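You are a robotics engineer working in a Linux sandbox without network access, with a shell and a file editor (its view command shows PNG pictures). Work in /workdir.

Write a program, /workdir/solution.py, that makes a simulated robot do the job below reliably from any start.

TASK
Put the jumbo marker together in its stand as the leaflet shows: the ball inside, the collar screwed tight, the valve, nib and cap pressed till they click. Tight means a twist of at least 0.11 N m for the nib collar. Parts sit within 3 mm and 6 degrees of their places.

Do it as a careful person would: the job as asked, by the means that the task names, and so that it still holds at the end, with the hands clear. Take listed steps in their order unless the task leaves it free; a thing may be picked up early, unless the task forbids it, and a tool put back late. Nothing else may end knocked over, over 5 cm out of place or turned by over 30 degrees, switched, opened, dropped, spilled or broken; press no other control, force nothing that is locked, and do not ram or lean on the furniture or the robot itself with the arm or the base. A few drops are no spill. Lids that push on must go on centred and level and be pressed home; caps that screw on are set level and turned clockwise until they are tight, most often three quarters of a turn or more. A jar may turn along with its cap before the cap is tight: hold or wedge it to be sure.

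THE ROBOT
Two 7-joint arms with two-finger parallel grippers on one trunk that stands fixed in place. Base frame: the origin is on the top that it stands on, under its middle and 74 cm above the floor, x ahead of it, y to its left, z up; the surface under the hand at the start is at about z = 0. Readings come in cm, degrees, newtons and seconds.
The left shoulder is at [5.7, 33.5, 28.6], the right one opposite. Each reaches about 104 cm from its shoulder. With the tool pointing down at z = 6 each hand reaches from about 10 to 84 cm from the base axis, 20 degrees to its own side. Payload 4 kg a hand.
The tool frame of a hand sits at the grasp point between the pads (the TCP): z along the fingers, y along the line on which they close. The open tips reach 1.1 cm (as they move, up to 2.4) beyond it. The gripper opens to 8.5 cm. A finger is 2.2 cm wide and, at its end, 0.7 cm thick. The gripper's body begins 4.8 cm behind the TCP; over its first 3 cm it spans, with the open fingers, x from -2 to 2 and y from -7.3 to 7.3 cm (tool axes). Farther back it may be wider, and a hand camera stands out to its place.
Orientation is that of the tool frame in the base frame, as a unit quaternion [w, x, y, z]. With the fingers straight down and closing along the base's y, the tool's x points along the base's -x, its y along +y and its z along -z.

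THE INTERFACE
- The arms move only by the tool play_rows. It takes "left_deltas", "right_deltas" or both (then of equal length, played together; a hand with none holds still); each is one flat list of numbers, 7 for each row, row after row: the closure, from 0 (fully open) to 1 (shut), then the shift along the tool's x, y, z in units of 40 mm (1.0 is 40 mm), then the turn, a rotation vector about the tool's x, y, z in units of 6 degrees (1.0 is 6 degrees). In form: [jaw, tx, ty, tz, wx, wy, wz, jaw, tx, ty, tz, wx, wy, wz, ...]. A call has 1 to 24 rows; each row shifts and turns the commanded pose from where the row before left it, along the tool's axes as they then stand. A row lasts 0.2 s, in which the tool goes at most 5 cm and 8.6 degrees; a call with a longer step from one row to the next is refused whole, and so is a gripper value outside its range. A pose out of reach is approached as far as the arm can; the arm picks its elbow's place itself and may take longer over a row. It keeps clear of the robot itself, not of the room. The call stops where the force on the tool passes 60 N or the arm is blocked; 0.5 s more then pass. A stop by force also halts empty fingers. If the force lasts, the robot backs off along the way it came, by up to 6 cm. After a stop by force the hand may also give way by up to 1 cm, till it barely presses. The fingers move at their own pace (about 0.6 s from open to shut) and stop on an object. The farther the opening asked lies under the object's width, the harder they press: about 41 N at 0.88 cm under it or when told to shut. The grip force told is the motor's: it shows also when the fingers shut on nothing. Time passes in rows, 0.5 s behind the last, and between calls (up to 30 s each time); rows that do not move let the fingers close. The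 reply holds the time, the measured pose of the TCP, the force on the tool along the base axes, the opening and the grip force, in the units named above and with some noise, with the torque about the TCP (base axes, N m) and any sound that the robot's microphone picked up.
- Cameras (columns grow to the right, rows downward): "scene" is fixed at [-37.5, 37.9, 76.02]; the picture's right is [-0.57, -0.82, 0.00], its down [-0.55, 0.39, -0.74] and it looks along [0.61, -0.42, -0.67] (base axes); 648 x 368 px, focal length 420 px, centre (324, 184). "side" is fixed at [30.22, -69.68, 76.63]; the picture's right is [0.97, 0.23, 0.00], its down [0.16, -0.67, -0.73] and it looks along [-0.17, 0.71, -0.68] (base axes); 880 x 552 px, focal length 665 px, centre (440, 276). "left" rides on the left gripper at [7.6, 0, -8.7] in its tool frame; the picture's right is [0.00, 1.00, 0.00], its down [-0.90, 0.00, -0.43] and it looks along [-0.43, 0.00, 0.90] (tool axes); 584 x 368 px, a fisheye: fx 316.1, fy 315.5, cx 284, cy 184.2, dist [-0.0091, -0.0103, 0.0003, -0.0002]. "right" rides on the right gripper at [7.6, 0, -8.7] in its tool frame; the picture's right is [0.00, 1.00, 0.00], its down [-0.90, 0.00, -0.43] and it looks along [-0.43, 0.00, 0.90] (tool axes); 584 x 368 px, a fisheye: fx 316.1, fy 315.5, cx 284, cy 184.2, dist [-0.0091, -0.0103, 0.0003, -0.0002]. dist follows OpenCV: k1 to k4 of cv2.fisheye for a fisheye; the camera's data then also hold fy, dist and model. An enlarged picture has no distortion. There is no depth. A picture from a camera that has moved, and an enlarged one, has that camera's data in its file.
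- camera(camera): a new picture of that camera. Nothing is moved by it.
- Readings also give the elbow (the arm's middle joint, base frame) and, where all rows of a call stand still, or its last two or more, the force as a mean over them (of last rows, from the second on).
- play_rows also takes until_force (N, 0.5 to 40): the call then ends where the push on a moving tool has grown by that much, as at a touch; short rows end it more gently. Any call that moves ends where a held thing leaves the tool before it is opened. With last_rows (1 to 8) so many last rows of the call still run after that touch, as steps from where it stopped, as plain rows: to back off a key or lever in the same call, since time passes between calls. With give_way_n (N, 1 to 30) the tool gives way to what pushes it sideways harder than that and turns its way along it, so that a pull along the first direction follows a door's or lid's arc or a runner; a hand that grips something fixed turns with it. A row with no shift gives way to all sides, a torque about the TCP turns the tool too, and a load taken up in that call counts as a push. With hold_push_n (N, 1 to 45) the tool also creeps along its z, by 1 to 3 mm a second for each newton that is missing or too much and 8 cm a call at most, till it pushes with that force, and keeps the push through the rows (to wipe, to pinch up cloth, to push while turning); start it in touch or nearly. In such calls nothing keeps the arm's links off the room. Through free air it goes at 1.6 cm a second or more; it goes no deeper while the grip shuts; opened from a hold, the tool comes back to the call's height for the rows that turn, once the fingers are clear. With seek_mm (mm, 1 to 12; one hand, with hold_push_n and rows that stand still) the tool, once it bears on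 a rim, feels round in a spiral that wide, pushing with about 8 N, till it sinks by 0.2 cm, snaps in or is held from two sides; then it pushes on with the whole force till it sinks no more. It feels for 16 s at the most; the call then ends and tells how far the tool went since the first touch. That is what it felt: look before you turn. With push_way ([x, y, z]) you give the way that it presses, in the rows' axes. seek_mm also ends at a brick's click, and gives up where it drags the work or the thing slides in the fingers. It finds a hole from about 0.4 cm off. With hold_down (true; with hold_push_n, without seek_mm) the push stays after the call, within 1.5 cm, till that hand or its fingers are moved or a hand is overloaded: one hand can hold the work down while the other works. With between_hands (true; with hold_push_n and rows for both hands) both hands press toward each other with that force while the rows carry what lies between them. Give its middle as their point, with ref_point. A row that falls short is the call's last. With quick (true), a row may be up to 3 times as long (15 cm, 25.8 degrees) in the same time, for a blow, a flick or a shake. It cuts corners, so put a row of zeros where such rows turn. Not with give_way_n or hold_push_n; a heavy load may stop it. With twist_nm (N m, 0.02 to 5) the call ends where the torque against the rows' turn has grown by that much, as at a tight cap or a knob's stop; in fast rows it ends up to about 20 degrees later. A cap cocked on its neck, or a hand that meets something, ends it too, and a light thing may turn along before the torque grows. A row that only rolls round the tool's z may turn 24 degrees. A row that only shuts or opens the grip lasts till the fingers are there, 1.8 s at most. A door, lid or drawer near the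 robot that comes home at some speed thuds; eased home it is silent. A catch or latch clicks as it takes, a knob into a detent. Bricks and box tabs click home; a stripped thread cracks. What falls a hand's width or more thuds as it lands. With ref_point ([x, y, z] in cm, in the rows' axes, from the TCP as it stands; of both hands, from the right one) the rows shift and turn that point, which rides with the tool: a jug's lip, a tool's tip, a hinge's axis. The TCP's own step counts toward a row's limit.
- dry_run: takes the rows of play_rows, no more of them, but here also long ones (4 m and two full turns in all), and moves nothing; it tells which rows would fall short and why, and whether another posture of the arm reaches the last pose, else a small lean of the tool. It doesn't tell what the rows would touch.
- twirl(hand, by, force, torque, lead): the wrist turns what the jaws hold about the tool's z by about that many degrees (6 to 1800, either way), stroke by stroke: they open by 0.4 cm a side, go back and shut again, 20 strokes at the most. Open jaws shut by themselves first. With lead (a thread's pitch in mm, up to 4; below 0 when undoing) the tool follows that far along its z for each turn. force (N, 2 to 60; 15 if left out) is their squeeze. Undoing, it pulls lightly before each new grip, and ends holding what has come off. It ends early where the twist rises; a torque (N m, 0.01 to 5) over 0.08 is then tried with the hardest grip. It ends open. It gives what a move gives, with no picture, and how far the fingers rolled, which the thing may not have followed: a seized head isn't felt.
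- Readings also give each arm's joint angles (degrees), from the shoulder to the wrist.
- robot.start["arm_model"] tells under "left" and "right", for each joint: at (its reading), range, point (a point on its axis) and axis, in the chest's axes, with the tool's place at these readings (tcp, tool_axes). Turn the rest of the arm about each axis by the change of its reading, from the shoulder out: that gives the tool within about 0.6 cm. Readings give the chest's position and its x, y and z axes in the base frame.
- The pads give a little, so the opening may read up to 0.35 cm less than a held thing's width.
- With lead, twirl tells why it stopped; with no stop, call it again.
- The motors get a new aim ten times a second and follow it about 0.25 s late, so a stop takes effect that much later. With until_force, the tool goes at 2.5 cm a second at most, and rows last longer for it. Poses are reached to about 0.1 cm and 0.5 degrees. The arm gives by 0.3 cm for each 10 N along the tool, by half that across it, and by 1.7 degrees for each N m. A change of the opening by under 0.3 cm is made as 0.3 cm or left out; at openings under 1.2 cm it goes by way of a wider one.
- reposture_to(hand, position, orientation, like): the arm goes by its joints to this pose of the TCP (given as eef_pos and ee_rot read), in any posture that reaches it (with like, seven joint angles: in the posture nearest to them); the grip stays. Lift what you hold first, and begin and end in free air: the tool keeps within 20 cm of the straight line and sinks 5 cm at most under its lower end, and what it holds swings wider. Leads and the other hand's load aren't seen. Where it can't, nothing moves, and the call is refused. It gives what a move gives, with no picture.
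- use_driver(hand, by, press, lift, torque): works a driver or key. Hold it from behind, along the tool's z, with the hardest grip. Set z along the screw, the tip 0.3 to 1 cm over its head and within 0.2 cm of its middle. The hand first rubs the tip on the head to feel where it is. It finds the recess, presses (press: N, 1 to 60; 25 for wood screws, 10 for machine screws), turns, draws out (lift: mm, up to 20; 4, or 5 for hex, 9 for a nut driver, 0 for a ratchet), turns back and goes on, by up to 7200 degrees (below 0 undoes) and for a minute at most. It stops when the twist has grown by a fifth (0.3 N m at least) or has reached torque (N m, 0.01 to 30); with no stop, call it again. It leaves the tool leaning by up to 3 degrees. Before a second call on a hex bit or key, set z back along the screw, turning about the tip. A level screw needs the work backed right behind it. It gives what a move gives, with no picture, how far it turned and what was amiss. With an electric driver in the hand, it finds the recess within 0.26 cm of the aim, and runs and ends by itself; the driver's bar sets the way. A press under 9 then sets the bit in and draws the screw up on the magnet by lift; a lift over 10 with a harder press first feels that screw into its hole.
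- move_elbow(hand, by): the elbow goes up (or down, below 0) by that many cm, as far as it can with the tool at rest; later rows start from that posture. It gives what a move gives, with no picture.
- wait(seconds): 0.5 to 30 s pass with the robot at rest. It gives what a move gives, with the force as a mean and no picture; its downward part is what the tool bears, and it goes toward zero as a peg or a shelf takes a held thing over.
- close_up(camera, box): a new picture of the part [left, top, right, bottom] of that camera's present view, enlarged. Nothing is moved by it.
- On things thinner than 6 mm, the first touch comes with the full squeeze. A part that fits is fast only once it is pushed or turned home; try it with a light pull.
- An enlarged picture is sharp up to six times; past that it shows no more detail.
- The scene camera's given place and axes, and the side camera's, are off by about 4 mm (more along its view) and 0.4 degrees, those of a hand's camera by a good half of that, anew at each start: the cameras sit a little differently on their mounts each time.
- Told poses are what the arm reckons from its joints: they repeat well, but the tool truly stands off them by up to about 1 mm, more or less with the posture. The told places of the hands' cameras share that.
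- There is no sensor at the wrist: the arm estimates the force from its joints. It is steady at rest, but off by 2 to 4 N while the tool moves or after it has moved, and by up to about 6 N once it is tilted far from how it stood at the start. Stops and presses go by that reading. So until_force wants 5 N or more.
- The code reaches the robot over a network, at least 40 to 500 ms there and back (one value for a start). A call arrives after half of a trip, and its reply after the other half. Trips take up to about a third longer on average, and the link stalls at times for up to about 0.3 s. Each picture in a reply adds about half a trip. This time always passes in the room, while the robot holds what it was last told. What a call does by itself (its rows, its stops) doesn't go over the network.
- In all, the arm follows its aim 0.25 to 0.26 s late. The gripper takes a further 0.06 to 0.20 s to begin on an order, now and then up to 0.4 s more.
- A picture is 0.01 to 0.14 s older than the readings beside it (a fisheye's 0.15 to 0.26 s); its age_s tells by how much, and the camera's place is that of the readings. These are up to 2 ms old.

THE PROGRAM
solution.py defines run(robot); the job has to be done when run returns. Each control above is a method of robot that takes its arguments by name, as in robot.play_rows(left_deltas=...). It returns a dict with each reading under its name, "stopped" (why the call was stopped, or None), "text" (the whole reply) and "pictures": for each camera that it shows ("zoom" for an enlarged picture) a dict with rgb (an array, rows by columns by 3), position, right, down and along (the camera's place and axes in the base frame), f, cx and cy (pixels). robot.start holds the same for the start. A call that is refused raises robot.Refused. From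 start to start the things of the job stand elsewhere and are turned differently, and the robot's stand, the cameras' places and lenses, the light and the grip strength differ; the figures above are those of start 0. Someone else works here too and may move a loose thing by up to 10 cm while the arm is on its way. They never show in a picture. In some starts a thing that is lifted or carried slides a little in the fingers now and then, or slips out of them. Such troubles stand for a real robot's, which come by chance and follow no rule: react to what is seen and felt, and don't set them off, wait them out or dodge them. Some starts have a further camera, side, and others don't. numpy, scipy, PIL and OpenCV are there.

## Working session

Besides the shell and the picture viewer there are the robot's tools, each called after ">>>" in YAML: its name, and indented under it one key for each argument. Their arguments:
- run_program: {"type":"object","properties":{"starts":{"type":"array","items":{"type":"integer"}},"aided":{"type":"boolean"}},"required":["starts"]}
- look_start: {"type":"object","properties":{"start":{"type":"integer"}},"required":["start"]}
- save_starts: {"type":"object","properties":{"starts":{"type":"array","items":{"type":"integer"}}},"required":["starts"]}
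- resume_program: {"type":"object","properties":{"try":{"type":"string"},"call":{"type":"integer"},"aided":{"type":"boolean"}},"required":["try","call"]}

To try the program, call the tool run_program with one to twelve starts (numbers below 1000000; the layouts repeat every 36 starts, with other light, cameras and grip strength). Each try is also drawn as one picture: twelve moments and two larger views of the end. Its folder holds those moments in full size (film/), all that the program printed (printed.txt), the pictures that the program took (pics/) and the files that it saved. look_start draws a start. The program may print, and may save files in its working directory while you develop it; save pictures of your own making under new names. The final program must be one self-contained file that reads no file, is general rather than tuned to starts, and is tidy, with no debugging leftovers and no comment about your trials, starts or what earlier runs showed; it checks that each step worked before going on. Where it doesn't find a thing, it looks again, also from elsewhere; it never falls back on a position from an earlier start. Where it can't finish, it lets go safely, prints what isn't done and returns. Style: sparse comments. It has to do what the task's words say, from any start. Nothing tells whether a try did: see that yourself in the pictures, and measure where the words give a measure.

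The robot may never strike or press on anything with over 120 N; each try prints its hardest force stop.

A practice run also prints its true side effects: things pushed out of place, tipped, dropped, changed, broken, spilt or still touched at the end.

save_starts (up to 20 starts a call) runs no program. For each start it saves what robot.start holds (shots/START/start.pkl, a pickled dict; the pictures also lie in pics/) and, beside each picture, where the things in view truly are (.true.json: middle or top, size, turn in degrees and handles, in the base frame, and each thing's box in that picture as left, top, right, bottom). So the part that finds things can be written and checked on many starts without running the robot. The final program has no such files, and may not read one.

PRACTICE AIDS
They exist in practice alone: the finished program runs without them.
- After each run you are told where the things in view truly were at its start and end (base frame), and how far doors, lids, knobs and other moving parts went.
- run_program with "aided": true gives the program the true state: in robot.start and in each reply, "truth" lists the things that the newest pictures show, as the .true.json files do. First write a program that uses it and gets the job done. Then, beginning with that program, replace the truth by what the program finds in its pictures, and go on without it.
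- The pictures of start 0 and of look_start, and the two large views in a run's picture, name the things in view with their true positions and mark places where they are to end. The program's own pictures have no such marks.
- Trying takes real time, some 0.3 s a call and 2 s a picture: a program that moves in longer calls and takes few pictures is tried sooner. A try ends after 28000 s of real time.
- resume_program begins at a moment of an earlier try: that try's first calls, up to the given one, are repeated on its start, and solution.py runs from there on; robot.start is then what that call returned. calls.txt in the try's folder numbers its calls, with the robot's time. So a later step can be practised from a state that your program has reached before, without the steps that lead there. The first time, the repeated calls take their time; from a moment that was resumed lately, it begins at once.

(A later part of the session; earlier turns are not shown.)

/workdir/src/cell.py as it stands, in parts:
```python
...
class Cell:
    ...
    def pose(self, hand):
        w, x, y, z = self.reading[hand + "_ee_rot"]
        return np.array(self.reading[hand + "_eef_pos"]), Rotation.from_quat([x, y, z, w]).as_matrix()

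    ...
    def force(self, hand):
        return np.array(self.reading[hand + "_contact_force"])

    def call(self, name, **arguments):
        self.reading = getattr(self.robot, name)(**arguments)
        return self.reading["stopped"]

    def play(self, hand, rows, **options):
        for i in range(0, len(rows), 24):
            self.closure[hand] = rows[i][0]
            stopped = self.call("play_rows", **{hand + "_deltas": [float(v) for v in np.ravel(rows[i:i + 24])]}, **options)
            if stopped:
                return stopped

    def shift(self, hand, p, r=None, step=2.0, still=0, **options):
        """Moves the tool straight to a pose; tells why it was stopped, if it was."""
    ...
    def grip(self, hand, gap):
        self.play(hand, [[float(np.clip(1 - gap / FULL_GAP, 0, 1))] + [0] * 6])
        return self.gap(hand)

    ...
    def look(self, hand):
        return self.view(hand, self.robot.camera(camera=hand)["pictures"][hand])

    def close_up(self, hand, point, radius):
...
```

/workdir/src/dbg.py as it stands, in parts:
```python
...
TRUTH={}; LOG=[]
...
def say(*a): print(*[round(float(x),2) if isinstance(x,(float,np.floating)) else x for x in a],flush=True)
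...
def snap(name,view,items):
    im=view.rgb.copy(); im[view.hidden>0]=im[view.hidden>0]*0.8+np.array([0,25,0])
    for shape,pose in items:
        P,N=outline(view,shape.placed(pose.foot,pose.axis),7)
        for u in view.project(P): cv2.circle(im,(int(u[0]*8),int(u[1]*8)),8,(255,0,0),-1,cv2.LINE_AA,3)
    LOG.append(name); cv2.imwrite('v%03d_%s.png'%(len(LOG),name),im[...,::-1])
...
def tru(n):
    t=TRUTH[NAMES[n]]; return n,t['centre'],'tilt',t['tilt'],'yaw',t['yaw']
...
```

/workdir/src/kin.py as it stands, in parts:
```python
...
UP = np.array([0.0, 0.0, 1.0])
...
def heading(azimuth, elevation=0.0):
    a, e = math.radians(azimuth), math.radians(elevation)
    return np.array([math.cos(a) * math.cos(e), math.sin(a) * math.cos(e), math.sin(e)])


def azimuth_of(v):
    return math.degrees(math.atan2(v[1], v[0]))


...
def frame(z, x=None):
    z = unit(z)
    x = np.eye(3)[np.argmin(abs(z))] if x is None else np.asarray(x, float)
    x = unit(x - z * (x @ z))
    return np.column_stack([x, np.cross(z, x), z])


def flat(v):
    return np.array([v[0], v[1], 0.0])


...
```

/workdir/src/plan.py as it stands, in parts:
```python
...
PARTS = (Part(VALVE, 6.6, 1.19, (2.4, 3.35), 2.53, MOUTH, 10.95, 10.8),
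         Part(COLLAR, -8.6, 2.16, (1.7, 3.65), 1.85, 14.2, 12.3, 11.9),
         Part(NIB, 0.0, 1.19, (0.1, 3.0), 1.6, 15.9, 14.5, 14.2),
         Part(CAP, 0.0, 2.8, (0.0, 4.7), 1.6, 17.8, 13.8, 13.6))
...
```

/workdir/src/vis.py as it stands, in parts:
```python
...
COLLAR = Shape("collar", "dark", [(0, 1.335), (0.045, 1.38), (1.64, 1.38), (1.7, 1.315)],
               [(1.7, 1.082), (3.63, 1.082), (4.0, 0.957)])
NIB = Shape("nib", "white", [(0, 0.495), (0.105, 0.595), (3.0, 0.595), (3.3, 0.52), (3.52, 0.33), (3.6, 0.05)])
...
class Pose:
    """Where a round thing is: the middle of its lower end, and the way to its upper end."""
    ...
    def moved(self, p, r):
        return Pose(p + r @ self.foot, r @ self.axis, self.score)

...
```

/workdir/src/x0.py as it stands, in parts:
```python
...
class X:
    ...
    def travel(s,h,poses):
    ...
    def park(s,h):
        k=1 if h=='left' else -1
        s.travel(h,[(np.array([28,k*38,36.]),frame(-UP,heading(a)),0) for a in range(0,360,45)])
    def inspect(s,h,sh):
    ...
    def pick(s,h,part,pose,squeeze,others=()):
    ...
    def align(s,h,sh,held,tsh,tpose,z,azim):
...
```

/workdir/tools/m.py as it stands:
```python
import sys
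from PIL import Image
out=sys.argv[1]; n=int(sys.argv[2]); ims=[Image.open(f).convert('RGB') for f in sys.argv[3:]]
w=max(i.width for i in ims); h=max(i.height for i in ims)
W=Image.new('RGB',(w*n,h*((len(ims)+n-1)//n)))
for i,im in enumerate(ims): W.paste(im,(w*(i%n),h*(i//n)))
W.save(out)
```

>>> resume_program:
  try: "015_start2"
  call: 133
  aided: true

```text
start 2: the program ran to its end; ended at 344 s after 13 calls; force stops 0; side effects: mk barrel is still touched; picture: runs/016_start2/film.png
truly, at the start (base frame, cm): mixing ball middle [28.0, 13.7, 2.9], turned -98.0 degrees; pump valve middle [19.3, -7.7, 2.1], turned -150.0 degrees; nib collar middle [13.6, -17.3, 2.5], turned -109.0 degrees; felt nib middle [24.8, -3.6, 1.8], turned -178.0 degrees; jumbo cap middle [20.8, -12.7, 2.6], turned 63.0 degrees; jumbo marker leaflet middle [50.2, -2.4, 13.3], turned -107.0 degrees; gift box middle [42.1, -67.6, 36.6], turned -98.0 degrees; marker barrel middle [18.8, -0.2, 7.4], turned -98.0 degrees; parts block middle [22.9, 14.4, 1.8], turned -98.0 degrees; marker stand middle [18.8, -0.2, 3.2], turned -98.0 degrees; marker parts board middle [22.8, -0.7, 0.6], turned -98.0 degrees; window handle middle [69.9, 1.3, 68.7], turned to 0.0 degrees (shut 0.0, open 90.0)
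truly, at the end (base frame, cm): nib collar middle [18.7, -0.1, 14.1], turned -114.0 degrees; felt nib middle [24.8, -3.6, 1.8], turned -178.0 degrees; jumbo cap middle [18.7, -17.0, 2.6], turned -119.0 degrees; marker barrel middle [18.7, -0.1, 7.4], turned -99.0 degrees; marker stand middle [18.8, -0.1, 3.2], turned -98.0 degrees; marker parts board middle [22.8, -0.7, 0.6], turned -98.0 degrees; parts block middle [22.9, 14.4, 1.8], turned -98.0 degrees; jumbo marker leaflet middle [50.2, -2.4, 13.3], turned -107.0 degrees
truly, parts that move: window handle turns from 0 (shut) to 90 (open) degrees: 0 at the start, 0 to 0 on the way, 0 at the end
['stopped', 'text', 'time_s', 'left_eef_pos', 'left_ee_rot', 'left_contact_force', 'left_mean force', 'left_moment', 'left_finger_gap', 'left_grip_force', 'left_joint angles', 'left_elbow', 'right_eef_pos', 'right_ee_rot', 'right_contact_force', 'right_mean force', 'right_moment', 'right_finger_gap', 'right_grip_force', 'right_joint angles', 'right_elbow', "right joints allow a turn about the tool's z of", 'chest position', 'chest axes', 'truth', 'pictures', 'arm_model']
#1 wait r t 239.2 [18.75, -0.12, 15.49] F [1.0, 0.0, -1.4] M [0.12, 0.14, 0.13] gap 3.96 0.0 {'seconds': 0.5} 
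{'left': array([-0.1 ,  0.17,  0.18]), 'right': array([ 0.2 , -0.12,  0.26])}
#2 play_r l t 240.7 [25.61, 11.65, 16.81] F [1.1, -1.3, 1.6] M [0.51, -0.16, -0.37] gap 5.04 0.0  
45 0 1 1.18
60 0 1 0.57
travel left [22.25  5.96  8.8 ] [-0.5  -0.87 -0.  ] [0. 0. 1.] [-38.  95. -47. 120. -18.  42. 145.] cost 2.77 1
#4 play_r l t 245.4 [19.2, 0.75, 8.81] F [1.0, -1.7, 2.4] M [0.63, -0.23, -0.28] gap 5.04 0.0  
#5 play_r l t 247.3 [19.22, 0.77, 8.8] F [1.0, -1.7, 2.4] M [0.63, -0.21, -0.28] gap 2.55 28.5  
#6 twirl r t 266.0 [18.72, -0.11, 15.36] F [0.9, 3.0, -0.7] M [-0.21, 0.05, 0.06] gap 4.2 0.0 {'hand': 'right', 'by': 180, 'force': 15, 'torque': 0.16, 'lead': 3} ['fingers rolled: 180.0', 'strokes: 2']
('collar', [18.7, -0.1, 14.6], 'tilt', 0, 'yaw', 66.0) ('barrel', [18.7, -0.1, 7.4], 'tilt', 0, 'yaw', -98.0) -98.0
#8 twirl r t 292.1 [18.73, -0.13, 15.25] F [0.2, 1.6, -0.4] M [-0.08, 0.1, 0.02] gap 4.2 0.0 {'hand': 'right', 'by': 180, 'force': 15, 'torque': 0.16, 'lead': 3} ['fingers rolled: 180.0', 'strokes: 3']
('collar', [18.7, -0.1, 14.4], 'tilt', 0, 'yaw', -114.0) ('barrel', [18.7, -0.1, 7.4], 'tilt', 0, 'yaw', -98.0) -98.0
#10 twirl r t 317.9 [18.74, -0.12, 15.05] F [0.6, 0.9, -1.3] M [-0.1, 0.14, 0.01] gap 4.2 0.1 {'hand': 'right', 'by': 180, 'force': 15, 'torque': 0.16, 'lead': 3} ['fingers rolled: 180.0', 'strokes: 3']
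('collar', [18.7, -0.1, 14.3], 'tilt', 0, 'yaw', 66.0) ('barrel', [18.7, -0.1, 7.4], 'tilt', 0, 'yaw', -98.0) -98.0
#12 twirl r t 343.7 [18.77, -0.07, 14.9] F [1.7, 0.4, -0.3] M [0.06, 0.33, 0.06] gap 4.2 0.2 {'hand': 'right', 'by': 180, 'force': 15, 'torque': 0.16, 'lead': 3} ['fingers rolled: 180.0', 'strokes: 3']
('collar', [18.7, -0.1, 14.1], 'tilt', 0, 'yaw', -114.0) ('barrel', [18.7, -0.1, 7.4], 'tilt', 0, 'yaw', -99.0) -98.0
```

```bash
cd /workdir; tail -n +3 runs/016_start2/printed.txt | cut -c1-500 | head -60;  tail -12 runs/016_start2/calls.txt
```

```text
{'left': array([-0.1 ,  0.17,  0.18]), 'right': array([ 0.2 , -0.12,  0.26])}
#2 play_r l t 240.7 [25.61, 11.65, 16.81] F [1.1, -1.3, 1.6] M [0.51, -0.16, -0.37] gap 5.04 0.0  
45 0 1 1.18
60 0 1 0.57
travel left [22.25  5.96  8.8 ] [-0.5  -0.87 -0.  ] [0. 0. 1.] [-38.  95. -47. 120. -18.  42. 145.] cost 2.77 1
#4 play_r l t 245.4 [19.2, 0.75, 8.81] F [1.0, -1.7, 2.4] M [0.63, -0.23, -0.28] gap 5.04 0.0  
#5 play_r l t 247.3 [19.22, 0.77, 8.8] F [1.0, -1.7, 2.4] M [0.63, -0.21, -0.28] gap 2.55 28.5  
#6 twirl r t 266.0 [18.72, -0.11, 15.36] F [0.9, 3.0, -0.7] M [-0.21, 0.05, 0.06] gap 4.2 0.0 {'hand': 'right', 'by': 180, 'force': 15, 'torque': 0.16, 'lead': 3} ['fingers rolled: 180.0', 'strokes: 2']
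('collar', [18.7, -0.1, 14.6], 'tilt', 0, 'yaw', 66.0) ('barrel', [18.7, -0.1, 7.4], 'tilt', 0, 'yaw', -98.0) -98.0
#8 twirl r t 292.1 [18.73, -0.13, 15.25] F [0.2, 1.6, -0.4] M [-0.08, 0.1, 0.02] gap 4.2 0.0 {'hand': 'right', 'by': 180, 'force': 15, 'torque': 0.16, 'lead': 3} ['fingers rolled: 180.0', 'strokes: 3']
('collar', [18.7, -0.1, 14.4], 'tilt', 0, 'yaw', -114.0) ('barrel', [18.7, -0.1, 7.4], 'tilt', 0, 'yaw', -98.0) -98.0
#10 twirl r t 317.9 [18.74, -0.12, 15.05] F [0.6, 0.9, -1.3] M [-0.1, 0.14, 0.01] gap 4.2 0.1 {'hand': 'right', 'by': 180, 'force': 15, 'torque': 0.16, 'lead': 3} ['fingers rolled: 180.0', 'strokes: 3']
('collar', [18.7, -0.1, 14.3], 'tilt', 0, 'yaw', 66.0) ('barrel', [18.7, -0.1, 7.4], 'tilt', 0, 'yaw', -98.0) -98.0
#12 twirl r t 343.7 [18.77, -0.07, 14.9] F [1.7, 0.4, -0.3] M [0.06, 0.33, 0.06] gap 4.2 0.2 {'hand': 'right', 'by': 180, 'force': 15, 'torque': 0.16, 'lead': 3} ['fingers rolled: 180.0', 'strokes: 3']
('collar', [18.7, -0.1, 14.1], 'tilt', 0, 'yaw', -114.0) ('barrel', [18.7, -0.1, 7.4], 'tilt', 0, 'yaw', -99.0) -98.0
135 240.7 s play_rows
136 243.2 s reposture_to
137 245.4 s play_rows
138 247.3 s play_rows
139 266.0 s twirl
140 266.3 s camera
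141 292.1 s twirl
142 292.4 s camera
143 317.9 s twirl
144 318.2 s camera
145 343.7 s twirl
146 344.0 s camera
```

```bash
cd /workdir; cat > src/x1.py <<'EOF'
START=2
def steps(x,c):
    h='right'; x.top=16.7; o=np.array([18.75,-0.1,0]); k='left'
    for i in range(3):
        c.call('twirl',hand=h,by=360,force=15,torque=0.16,lead=3); c.aim[h]=c.pose(h)
        snap('push',c.look(k),[]); say(tru('collar'),tru('barrel'),TRUTH.get('marker stand',{}).get('yaw'))
        if c.reading.get('fingers rolled',180)<359: say({a:b for a,b in c.reading.items() if a not in('truth','pictures')}); break
    c.grip(h,0); 
    for i in range(10):
        c.play(h,[[1,0,0,0,0,0,0.5]]+[[1]+[0]*6]*2); say(azimuth_of(c.pose(h)[1][:,0]),c.reading['left_moment']); 
        if i%3==0: c.look(k); say(tru('collar'),tru('barrel'))
EOF
cat src/kin.py src/vis.py src/cell.py src/plan.py src/dbg.py src/x0.py src/x1.py > solution.py
```

```text
(no output)
```

>>> resume_program:
  try: "016_start2"
  call: 146
  aided: true

```text
start 2: the program ran to its end; ended at 405 s after 18 calls; force stops 0; side effects: mk barrel is still touched; mk collar is still touched; picture: runs/017_start2/film.png
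truly, at the start (base frame, cm): mixing ball middle [28.0, 13.7, 2.9], turned -98.0 degrees; pump valve middle [19.3, -7.7, 2.1], turned -150.0 degrees; nib collar middle [13.6, -17.3, 2.5], turned -109.0 degrees; felt nib middle [24.8, -3.6, 1.8], turned -178.0 degrees; jumbo cap middle [20.8, -12.7, 2.6], turned 63.0 degrees; jumbo marker leaflet middle [50.2, -2.4, 13.3], turned -107.0 degrees; gift box middle [42.1, -67.6, 36.6], turned -98.0 degrees; marker barrel middle [18.8, -0.2, 7.4], turned -98.0 degrees; parts block middle [22.9, 14.4, 1.8], turned -98.0 degrees; marker stand middle [18.8, -0.2, 3.2], turned -98.0 degrees; marker parts board middle [22.8, -0.7, 0.6], turned -98.0 degrees; window handle middle [69.9, 1.3, 68.7], turned to 0.0 degrees (shut 0.0, open 90.0)
truly, at the end (base frame, cm): nib collar middle [18.7, -0.1, 13.8], turned -124.0 degrees; felt nib middle [24.8, -3.6, 1.8], turned -178.0 degrees; jumbo cap middle [18.7, -17.0, 2.6], turned -119.0 degrees; marker barrel middle [18.7, -0.1, 7.4], turned -108.0 degrees; marker stand middle [18.8, -0.1, 3.2], turned -98.0 degrees; marker parts board middle [22.8, -0.7, 0.6], turned -98.0 degrees; parts block middle [22.9, 14.4, 1.8], turned -98.0 degrees; jumbo marker leaflet middle [50.2, -2.4, 13.3], turned -107.0 degrees
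truly, parts that move: window handle turns from 0 (shut) to 90 (open) degrees: 0 at the start, 0 to 0 on the way, 0 at the end
 [0.53, -0.16, -0.27], 'left_finger_gap': 2.52, 'left_grip_force': 28.1, 'left_joint angles': [-33.0, 101.4, -51.7, 123.9, -17.1, 29.0, 144.0], 'left_elbow': [40.21, 56.22, 20.71], 'right_eef_pos': [18.76, -0.13, 14.56], 'right_ee_rot': [0.001, 0.88, -0.475, 0.002], 'right_contact_force': [0.1, 2.3, 1.3], 'right_mean force': [0.08, 2.21, 1.45], 'right_moment': [-0.3, -0.09, -0.12], 'right_finger_gap': 4.2, 'right_grip_force': 0.0, 'right_joint angles': [90.3, 20.0, 27.6, 118.3, -12.7, 44.6, -111.7], 'right_elbow': [6.49, -18.3, 68.0], 'chest position': [-0.0, 0.01, 28.58], 'chest axes': [[1.0, 0.0, 0.0], [0.0, 1.0, 0.0], [0.0, 0.0, 1.0]], 'fingers rolled': 325.0, 'strokes': 4}
#4 play_r r t 388.3 [18.76, -0.13, 14.56] F [0.1, 2.3, 1.6] M [-0.28, -0.09, -0.12] gap 2.79 28.5  
#5 play_r r t 389.7 [18.75, -0.13, 14.56] F [-0.3, 2.9, 0.3] M [-0.27, -0.08, 0.13] gap 2.79 28.3  
-59.08 [0.58, -0.18, -0.42]
('collar', [18.7, -0.1, 13.8], 'tilt', 0, 'yaw', -114.0) ('barrel', [18.7, -0.1, 7.4], 'tilt', 0, 'yaw', -101.0)
#7 play_r r t 391.7 [18.74, -0.13, 14.56] F [0.4, 1.3, -0.9] M [-0.02, 0.0, 0.16] gap 2.79 28.5  
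-62.26 [0.58, -0.18, -0.44]
#8 play_r r t 393.1 [18.72, -0.14, 14.56] F [0.4, 1.2, -1.5] M [-0.07, 0.03, 0.23] gap 2.76 28.6  
-65.0 [0.5, -0.17, -0.44]
#9 play_r r t 394.6 [18.72, -0.14, 14.56] F [1.0, 1.5, -1.4] M [-0.15, 0.08, 0.15] gap 2.76 28.6  
-68.24 [0.52, -0.19, -0.4]
('collar', [18.7, -0.1, 13.8], 'tilt', 0, 'yaw', -119.0) ('barrel', [18.7, -0.1, 7.4], 'tilt', 0, 'yaw', -102.0)
#11 play_r r t 396.5 [18.72, -0.13, 14.56] F [0.0, 0.4, -1.5] M [0.07, 0.01, 0.1] gap 2.73 28.6  
-71.2 [0.55, -0.2, -0.37]
#12 play_r r t 397.9 [18.71, -0.13, 14.56] F [0.2, 1.1, -1.6] M [0.0, 0.04, 0.34] gap 2.73 28.6  
-73.74 [0.52, -0.19, -0.56]
#13 play_r r t 399.4 [18.68, -0.13, 14.56] F [0.8, 1.9, -0.6] M [-0.01, 0.12, 0.43] gap 2.73 29.2  
-76.77 [0.54, -0.19, -0.66]
('collar', [18.7, -0.1, 13.8], 'tilt', 0, 'yaw', -121.0) ('barrel', [18.7, -0.1, 7.4], 'tilt', 0, 'yaw', -105.0)
#15 play_r r t 401.4 [18.68, -0.12, 14.56] F [0.5, 1.5, -0.2] M [0.07, 0.01, 0.47] gap 2.73 28.9  
-79.45 [0.52, -0.19, -0.72]
#16 play_r r t 402.8 [18.68, -0.11, 14.56] F [0.2, 0.8, -1.4] M [0.02, -0.03, 0.56] gap 2.73 29.0  
-82.3 [0.48, -0.19, -0.76]
#17 play_r r t 404.2 [18.69, -0.11, 14.57] F [1.9, 1.3, -1.8] M [0.1, 0.23, 0.44] gap 2.76 29.3  
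-85.7 [0.43, -0.17, -0.57]
('collar', [18.7, -0.1, 13.8], 'tilt', 0, 'yaw', -124.0) ('barrel', [18.7, -0.1, 7.4], 'tilt', 0, 'yaw', -108.0)
```

```bash
cd /workdir; tail -n +4 runs/017_start2/printed.txt | cut -c1-2500 | head -8;  tail -22 runs/017_start2/calls.txt
```

```text
#2 twirl r t 386.3 [18.76, -0.13, 14.56] F [0.1, 2.3, 1.3] M [-0.3, -0.09, -0.12] gap 4.2 0.0 {'hand': 'right', 'by': 360, 'force': 15, 'torque': 0.16, 'lead': 3} ['fingers rolled: 325.0', 'strokes: 4', 'stopped: the twist at the wrist rose to the torque asked for']
('collar', [18.7, -0.1, 13.8], 'tilt', 0, 'yaw', -111.0) ('barrel', [18.7, -0.1, 7.4], 'tilt', 0, 'yaw', -100.0) -98.0
{'stopped': 'the twist at the wrist rose to the torque asked for', 'text': 'time_s: 386.3\nleft_eef_pos: [19.25, 0.8, 8.81]\nleft_ee_rot: [-0.612, -0.355, 0.612, -0.355]\nleft_contact_force: [0.3, -1.6, 2.2]\nleft_mean force: [0.32, -1.68, 2.15]\nleft_moment: [0.53, -0.16, -0.27]\nleft_finger_gap: 2.52\nleft_grip_force: 28.1\nleft_joint angles: [-33.0, 101.4, -51.7, 123.9, -17.1, 29.0, 144.0]\nleft_elbow: [40.21, 56.22, 20.71]\nright_eef_pos: [18.76, -0.13, 14.56]\nright_ee_rot: [0.001, 0.88, -0.475, 0.002]\nright_contact_force: [0.1, 2.3, 1.3]\nright_mean force: [0.08, 2.21, 1.45]\nright_moment: [-0.3, -0.09, -0.12]\nright_finger_gap: 4.2\nright_grip_force: 0.0\nright_joint angles: [90.3, 20.0, 27.6, 118.3, -12.7, 44.6, -111.7]\nright_elbow: [6.49, -18.3, 68.0]\nchest position: [-0.0, 0.01, 28.58]\nchest axes: [[1.0, 0.0, 0.0], [0.0, 1.0, 0.0], [0.0, 0.0, 1.0]]\nfingers rolled: 325.0\nstrokes: 4\nstopped: the twist at the wrist rose to the torque asked for', 'time_s': 386.3, 'left_eef_pos': [19.25, 0.8, 8.81], 'left_ee_rot': [-0.612, -0.355, 0.612, -0.355], 'left_contact_force': [0.3, -1.6, 2.2], 'left_mean force': [0.32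, -1.68, 2.15], 'left_moment': [0.53, -0.16, -0.27], 'left_finger_gap': 2.52, 'left_grip_force': 28.1, 'left_joint angles': [-33.0, 101.4, -51.7, 123.9, -17.1, 29.0, 144.0], 'left_elbow': [40.21, 56.22, 20.71], 'right_eef_pos': [18.76, -0.13, 14.56], 'right_ee_rot': [0.001, 0.88, -0.475, 0.002], 'right_contact_force': [0.1, 2.3, 1.3], 'right_mean force': [0.08, 2.21, 1.45], 'right_moment': [-0.3, -0.09, -0.12], 'right_finger_gap': 4.2, 'right_grip_force': 0.0, 'right_joint angles': [90.3, 20.0, 27.6, 118.3, -12.7, 44.6, -111.7], 'right_elbow': [6.49, -18.3, 68.0], 'chest position': [-0.0, 0.01, 28.58], 'chest axes': [[1.0, 0.0, 0.0], [0.0, 1.0, 0.0], [0.0, 0.0, 1.0]], 'fingers rolled': 325.0, 'strokes': 4}
#4 play_r r t 388.3 [18.76, -0.13, 14.56] F [0.1, 2.3, 1.6] M [-0.28, -0.09, -0.12] gap 2.79 28.5  
#5 play_r r t 389.7 [18.75, -0.13, 14.56] F [-0.3, 2.9, 0.3] M [-0.27, -0.08, 0.13] gap 2.79 28.3  
-59.08 [0.58, -0.18, -0.42]
('collar', [18.7, -0.1, 13.8], 'tilt', 0, 'yaw', -114.0) ('barrel', [18.7, -0.1, 7.4], 'tilt', 0, 'yaw', -101.0)
#7 play_r r t 391.7 [18.74, -0.13, 14.56] F [0.4, 1.3, -0.9] M [-0.02, 0.0, 0.16] gap 2.79 28.5  
143 317.9 s twirl
144 318.2 s camera
145 343.7 s twirl
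146 344.0 s camera
147 345.8 s wait
148 386.3 s twirl
149 386.6 s camera
150 388.3 s play_rows
151 389.7 s play_rows
152 390.1 s camera
153 391.7 s play_rows
154 393.1 s play_rows
155 394.6 s play_rows
156 394.9 s camera
157 396.5 s play_rows
158 397.9 s play_rows
159 399.4 s play_rows
160 399.7 s camera
161 401.4 s play_rows
162 402.8 s play_rows
163 404.2 s play_rows
164 404.6 s camera
```

```bash
cd /workdir
cat > src/x1.py <<'EOF'
START=2
def press(x,c,h,top,k,name,limit=50):
    o=np.array([18.75,-0.1,0]); c.grip(h,0)
    x.travel(h,[(o+UP*(top+2.4+4),frame(-UP,heading(a)),0) for a in range(0,360,30)])
    c.shift(h,o+UP*(top+2.4+0.4),step=1,still=2)
    for i in range(22):
        c.shift(h,c.aim[h][0]-UP*0.2+flat(o-c.pose(h)[0])*0.7,still=2); say('    tip',c.pose(h)[0][2]-2.4,tru(name))
        if i%5==0: snap('push',c.close_up(k,o+UP*top,4),[])
        if c.force(h)[2]>limit or 'snap' in c.reading['text'] or 'click' in c.reading['text']: break
    c.shift(h,o+UP*(top+2.4+4)); snap('push',c.close_up(k,o+UP*top,4),[])
def steps(x,c):
    h='right'; x.top=15.8; o=np.array([18.75,-0.1,0]); k='left'
    c.shift(h,c.aim[h][0]+UP*7); c.grip(k,5); p,R=c.aim[k]; c.shift(k,p-R[:,2]*7); x.park(k)
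    pose=x.inspect(h,NIB); held=x.pick(h,PARTS[2],pose,0.9); say('held',held.foot,held.axis)
    tgt=Pose(o+UP*11.8,UP)
    held=x.align(h,NIB,held,COLLAR,tgt,16.4,-70)
    f0=c.force(h)[2]
    for i in range(9):
        c.shift(h,c.aim[h][0]-UP*(0.4 if i<1 else 0.2),still=2); say('    foot',held.moved(*c.pose(h)).foot,tru('nib'))
        if i%4==0: snap('push',c.close_up('left',o+UP*16,4),[])
        if c.force(h)[2]>f0+10: break
    c.grip(h,3); snap('push',c.close_up('left',o+UP*16,4),[]); say(tru('nib'),tru('barrel'))
    p,R=c.aim[h]; c.shift(h,p-R[:,2]*4); top=TRUTH['felt nib']['centre'][2]+1.8; x.top=top
    press(x,c,h,top,k,'nib')
EOF
cat src/kin.py src/vis.py src/cell.py src/plan.py src/dbg.py src/x0.py src/x1.py > solution.py
```

```text
(no output)
```

>>> resume_program:
  try: "017_start2"
  call: 149
  aided: true

```text
start 2: the program ran to its end; ended at 517 s after 78 calls; force stops 3, the hardest at 70 N; side effects: mk collar is still touched; picture: runs/018_start2/film.png
truly, at the start (base frame, cm): mixing ball middle [28.0, 13.7, 2.9], turned -98.0 degrees; pump valve middle [19.3, -7.7, 2.1], turned -150.0 degrees; nib collar middle [13.6, -17.3, 2.5], turned -109.0 degrees; felt nib middle [24.8, -3.6, 1.8], turned -178.0 degrees; jumbo cap middle [20.8, -12.7, 2.6], turned 63.0 degrees; jumbo marker leaflet middle [50.2, -2.4, 13.3], turned -107.0 degrees; gift box middle [42.1, -67.6, 36.6], turned -98.0 degrees; marker barrel middle [18.8, -0.2, 7.4], turned -98.0 degrees; parts block middle [22.9, 14.4, 1.8], turned -98.0 degrees; marker stand middle [18.8, -0.2, 3.2], turned -98.0 degrees; marker parts board middle [22.8, -0.7, 0.6], turned -98.0 degrees; window handle middle [69.9, 1.3, 68.7], turned to 0.0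 degrees (shut 0.0, open 90.0)
truly, at the end (base frame, cm): mixing ball middle [28.0, 14.0, 2.9], turned -95.0 degrees; nib collar middle [17.1, 2.4, 13.9], turned -114.0 degrees; felt nib middle [5.5, -1.5, 0.6], turned 142.0 degrees; jumbo cap middle [18.6, -16.6, 2.6], turned -119.0 degrees; marker barrel middle [17.3, 2.1, 7.5], turned -103.0 degrees; marker stand middle [17.4, 1.9, 3.2], turned -104.0 degrees; marker parts board middle [22.7, -0.4, 0.6], turned -98.0 degrees; parts block middle [22.8, 14.7, 1.8], turned -98.0 degrees; jumbo marker leaflet middle [50.2, -2.4, 13.3], turned -107.0 degrees
truly, parts that move: window handle turns from 0 (shut) to 90 (open) degrees: 0 at the start, 0 to 0 on the way, 0 at the end
9, -0.11] gap 0.0 19.6  ['stops so far: 3, the hardest at 70 N', 'stopped in row 2 (right hand): the force on the tool passed its limit at 63 N (the readings are from after the stop); the commanded pose is now the measured one']
    tip 5.06 ('nib', [5.5, -1.5, 0.6], 'tilt', 90, 'yaw', 142.0)
#65 play_r r t 500.8 [18.75, -0.19, 7.46] F [-1.1, -3.9, 7.1] M [0.05, -0.17, -0.1] gap 0.0 19.2  ['stops so far: 3, the hardest at 70 N']
    tip 5.06 ('nib', [5.5, -1.5, 0.6], 'tilt', 90, 'yaw', 142.0)
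#66 play_r r t 502.2 [18.75, -0.19, 7.45] F [-0.3, -6.7, 12.6] M [0.05, -0.15, -0.08] gap 0.0 19.2  ['stops so far: 3, the hardest at 70 N']
    tip 5.05 ('nib', [5.5, -1.5, 0.6], 'tilt', 90, 'yaw', 142.0)
#67 play_r r t 503.7 [18.75, -0.18, 7.45] F [-0.6, -7.8, 17.6] M [0.03, -0.13, -0.06] gap 0.0 19.1  ['stops so far: 3, the hardest at 70 N']
    tip 5.05 ('nib', [5.5, -1.5, 0.6], 'tilt', 90, 'yaw', 142.0)
#68 play_r r t 505.1 [18.75, -0.17, 7.45] F [-1.6, -11.1, 23.3] M [0.0, -0.1, -0.06] gap 0.0 18.7  ['stops so far: 3, the hardest at 70 N']
    tip 5.05 ('nib', [5.5, -1.5, 0.6], 'tilt', 90, 'yaw', 142.0)
#69 play_r r t 506.6 [18.75, -0.17, 7.45] F [-2.0, -12.1, 28.1] M [-0.03, -0.1, -0.08] gap 0.0 19.9  ['stops so far: 3, the hardest at 70 N']
    tip 5.05 ('nib', [5.5, -1.5, 0.6], 'tilt', 90, 'yaw', 142.0)
#71 play_r r t 508.6 [18.75, -0.16, 7.45] F [-2.4, -13.1, 33.0] M [-0.04, -0.08, -0.1] gap 0.0 19.0  ['stops so far: 3, the hardest at 70 N']
    tip 5.05 ('nib', [5.5, -1.5, 0.6], 'tilt', 90, 'yaw', 142.0)
#72 play_r r t 510.1 [18.76, -0.14, 7.45] F [-1.6, -15.8, 38.5] M [-0.06, -0.04, -0.07] gap 0.0 19.0  ['stops so far: 3, the hardest at 70 N']
    tip 5.05 ('nib', [5.5, -1.5, 0.6], 'tilt', 90, 'yaw', 142.0)
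#73 play_r r t 511.5 [18.76, -0.14, 7.45] F [-2.2, -17.0, 43.5] M [-0.06, -0.06, -0.05] gap 0.0 19.4  ['stops so far: 3, the hardest at 70 N']
    tip 5.05 ('nib', [5.5, -1.5, 0.6], 'tilt', 90, 'yaw', 142.0)
#74 play_r r t 512.9 [18.76, -0.13, 7.45] F [-2.6, -18.0, 48.2] M [-0.08, -0.07, -0.07] gap 0.0 18.9  ['stops so far: 3, the hardest at 70 N']
    tip 5.05 ('nib', [5.5, -1.5, 0.6], 'tilt', 90, 'yaw', 142.0)
#75 play_r r t 514.4 [18.76, -0.12, 7.44] F [-2.9, -18.9, 53.0] M [-0.1, -0.06, -0.07] gap 0.0 18.9  ['stops so far: 3, the hardest at 70 N']
    tip 5.04 ('nib', [5.5, -1.5, 0.6], 'tilt', 90, 'yaw', 142.0)
#77 play_r r t 516.2 [18.72, -0.03, 8.76] F [0.2, 0.5, -1.7] M [-0.05, -0.11, -0.36] gap 0.0 23.4  ['stops so far: 3, the hardest at 70 N']
```

```bash
cd /workdir; tail -n +4 runs/018_start2/printed.txt | cut -c1-200 | head -52;  python tools/m.py /tmp/a.png 4 runs/018_start2/v0*.png; tail -1 runs/018_start2/calls.txt
```

```text
#2 play_r r t 390.1 [18.75, -0.2, 21.64] F [0.7, 2.3, -1.3] M [-0.19, 0.09, -0.08] gap 4.2 0.1  
#3 play_r l t 391.6 [19.24, 0.79, 8.81] F [0.4, -1.7, 2.1] M [0.52, -0.17, -0.28] gap 5.01 0.1  
#4 play_r l t 393.2 [22.75, 6.93, 8.81] F [0.3, -4.3, 2.3] M [0.68, -0.24, -0.44] gap 5.01 0.1  
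travel left [28. 38. 36.] [-0. -0. -1.] [-0.71 -0.71  0.  ] [-13. -12.   0. 107.   0.  85. 148.] cost 0.99 2
#8 play_r r t 402.6 [18.73, -0.2, 21.56] F [0.7, 2.0, -1.2] M [-0.12, 0.06, -0.09] gap 8.52 0.0  
travel right [18.97 -0.23 16.42] [ 0.08 -0.05 -1.  ] [ 0.86 -0.5   0.1 ] [  73.   18.   -0.  115.    7.   48. -108.] cost 0.79 1
found [24.8  -3.49  1.8 ] [ 0.04 -1.    0.  ] [np.float64(0.8306010928961749), np.float64(0.7431693989071039)] ('nib', [24.8, -3.6, 1.8], 'tilt', 90, 'yaw', -178.0)
grip 1.11 0 [24.83 -4.39  3.74] [ 0. -0. -1.] [ 0.04 -1.    0.  ]
#11 play_r r t 407.3 [18.98, -0.23, 16.42] F [0.6, 1.0, -0.6] M [0.11, 0.01, 0.08] gap 2.16 1.2  
#12 repost r t 409.0 [24.34, -2.77, 16.39] F [-0.5, 1.4, 6.7] M [-0.25, 0.56, -0.15] gap 2.16 19.2  ['stops so far: 1, the hardest at 70 N', 'stopped (right hand): the force on the tool passed its lim
#13 repost r t 410.4 [24.47, -3.76, 15.69] F [0.0, 2.8, -2.2] M [-0.29, 0.04, -0.08] gap 2.07 0.0  ['stops so far: 1, the hardest at 70 N', 'stopped (right hand): the held thing left the tool; the com
#14 repost r t 412.8 [26.54, -3.26, 11.78] F [0.9, 2.1, -0.4] M [-0.32, 0.16, 0.14] gap 2.07 0.1  ['stops so far: 1, the hardest at 70 N']
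#15 repost r t 415.1 [32.38, -1.58, 12.73] F [0.2, 0.7, -0.4] M [-0.03, 0.03, -0.17] gap 2.07 0.1  ['stops so far: 1, the hardest at 70 N']
#16 repost r t 416.7 [24.78, -4.41, 7.72] F [-0.1, 1.1, -2.1] M [0.03, 0.14, 0.08] gap 2.07 0.0  ['stops so far: 1, the hardest at 70 N']
travel right [24.83 -4.39  7.74] [ 0. -0. -1.] [ 0.04 -1.    0.  ] [  90.   32.   46.  125.  -39.   37. -104.] cost 1.39 2
#17 play_r r t 419.1 [24.87, -4.29, 3.83] F [-0.2, 0.8, -1.5] M [0.0, -0.11, -0.15] gap 2.07 0.2  ['stops so far: 1, the hardest at 70 N']
#18 play_r r t 420.5 [24.87, -4.3, 3.8] F [-0.2, 0.9, -1.6] M [-0.02, -0.13, -0.15] gap 1.08 11.2  ['stops so far: 1, the hardest at 70 N']
#19 play_r r t 422.5 [24.84, -4.34, 9.75] F [1.8, 0.8, -2.1] M [0.01, 0.2, -0.13] gap 1.08 10.7  ['stops so far: 1, the hardest at 70 N']
held [-2.62  0.05  2.  ] [1. 0. 0.]
#20 repost r t 426.6 [8.13, -8.2, 12.08] F [-0.3, 2.0, -1.1] M [-0.14, 0.11, 0.2] gap 0.84 0.0  ['stops so far: 1, the hardest at 70 N', 'stopped (right hand): the held thing left the tool; the comman
#21 repost r t 429.4 [19.75, -1.84, 21.03] F [-1.1, 3.5, -4.9] M [0.48, 0.57, -0.07] gap 0.84 0.0  ['stops so far: 1, the hardest at 70 N']
travel right [19.7  -1.86 21.02] [-0.5   0.87  0.  ] [-0. -0.  1.] [  29.   60.   27.  135.  -69.  109. -162.] cost 3.1 1
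#22 play_r r t 430.5 [19.67, -1.78, 19.03] F [-0.9, 2.0, -5.1] M [0.67, 0.53, 0.02] gap 0.84 0.0  ['stops so far: 1, the hardest at 70 N']
#23 play_r l t 431.9 [28.05, 38.03, 36.02] F [0.2, -0.2, -1.6] M [-0.05, -0.1, -0.08] gap 8.52 0.0  ['stops so far: 1, the hardest at 70 N']
#24 repost l t 434.6 [31.89, 23.32, 23.76] F [-0.7, 0.0, 0.0] M [0.09, -0.08, -0.11] gap 8.52 0.2  ['stops so far: 1, the hardest at 70 N']
#25 repost l t 437.3 [29.13, 8.6, 18.48] F [0.4, -2.7, 1.4] M [0.45, -0.22, -0.43] gap 8.52 0.1  ['stops so far: 1, the hardest at 70 N']
travel left [29.14  8.62 18.49] [-0.76 -0.64 -0.13] [-0.1  -0.08  0.99] [-12.  61. -27. 101. -34.  84. 148.] cost 0.95 1
#27 repost l t 451.2 [22.7, 10.78, 20.76] F [-0.3, -4.6, 0.7] M [0.31, -0.16, -0.29] gap 8.52 0.1  ['stops so far: 1, the hardest at 70 N']
travel left [22.71 10.78 20.76] [-0.34 -0.93  0.13] [0.04 0.12 0.99] [-48.  80. -43. 133. -38.  51. 161.] cost 1.99 1
  target [-0.01  0.12 -0.09] 0.71
  target [-0.    0.09 -0.11] 0.66
  part [ 0.3   0.01 -0.07] [-0.03 -0.01  1.  ] 0.26
held [-2.69  0.31  1.85] [ 1.   -0.03  0.01]
  miss [ 0.26  0.07 -0.02] 2.01
#29 play_r r t 452.8 [19.56, -1.84, 19.06] F [0.1, 2.7, -7.4] M [1.02, 0.72, 0.13] gap 0.84 0.0  ['stops so far: 1, the hardest at 70 N']
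  miss [ 0.05 -0.   -0.02] 0.32
#30 play_r r t 453.9 [19.46, -1.85, 19.08] F [-0.6, 3.2, -6.8] M [0.97, 0.63, -0.1] gap 0.84 0.0  ['stops so far: 1, the hardest at 70 N']
  miss [-0.02 -0.02 -0.01] 0.36
#31 play_r r t 455.3 [19.47, -1.84, 18.69] F [-1.9, 2.2, -3.8] M [0.55, 0.37, -0.18] gap 0.84 0.1  ['stops so far: 1, the hardest at 70 N']
    foot [18.74 -0.11 16.  ] ('nib', [5.5, -1.5, 0.6], 'tilt', 90, 'yaw', 142.0)
#33 play_r r t 457.3 [19.47, -1.83, 18.5] F [-1.6, 2.3, -4.0] M [0.56, 0.39, -0.13] gap 0.84 0.1  ['stops so far: 1, the hardest at 70 N']
    foot [18.74 -0.1  15.81] ('nib', [5.5, -1.5, 0.6], 'tilt', 90, 'yaw', 142.0)
#34 play_r r t 458.7 [19.44, -1.85, 18.3] F [-1.6, 3.6, -4.8] M [0.66, 0.43, -0.01] gap 0.84 0.0  ['stops so far: 1, the hardest at 70 N']
    foot [18.7  -0.12 15.61] ('nib', [5.5, -1.5, 0.6], 'tilt', 90, 'yaw', 142.0)
#35 play_r r t 460.1 [19.46, -1.85, 18.09] F [-1.5, 3.8, -5.4] M [0.76, 0.51, 0.07] gap 0.84 0.1  ['stops so far: 1, the hardest at 70 N']
    foot [18.73 -0.12 15.4 ] ('nib', [5.5, -1.5, 0.6], 'tilt', 90, 'yaw', 142.0)
#36 play_r r t 461.6 [19.47, -1.84, 17.9] F [-1.7, 3.7, -4.6] M [0.64, 0.45, 0.01] gap 0.84 0.1  ['stops so far: 1, the hardest at 70 N']
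    foot [18.74 -0.11 15.22] ('nib', [5.5, -1.5, 0.6], 'tilt', 90, 'yaw', 142.0)
#38 play_r r t 463.6 [19.45, -1.83, 17.68] F [-2.8, 3.3, -4.2] M [0.61, 0.43, -0.16] gap 0.84 0.1  ['stops so far: 1, the hardest at 70 N']
    foot [18.72 -0.1  15.  ] ('nib', [5.5, -1.5, 0.6], 'tilt', 90, 'yaw', 142.0)
#39 play_r r t 465.0 [19.46, -1.83, 17.49] F [-1.9, 3.2, -4.7] M [0.7, 0.46, -0.06] gap 0.84 0.0  ['stops so far: 1, the hardest at 70 N']
    foot [18.73 -0.1  14.8 ] ('nib', [5.5, -1.5, 0.6], 'tilt', 90, 'yaw', 142.0)
227 516.5 s close_up
```

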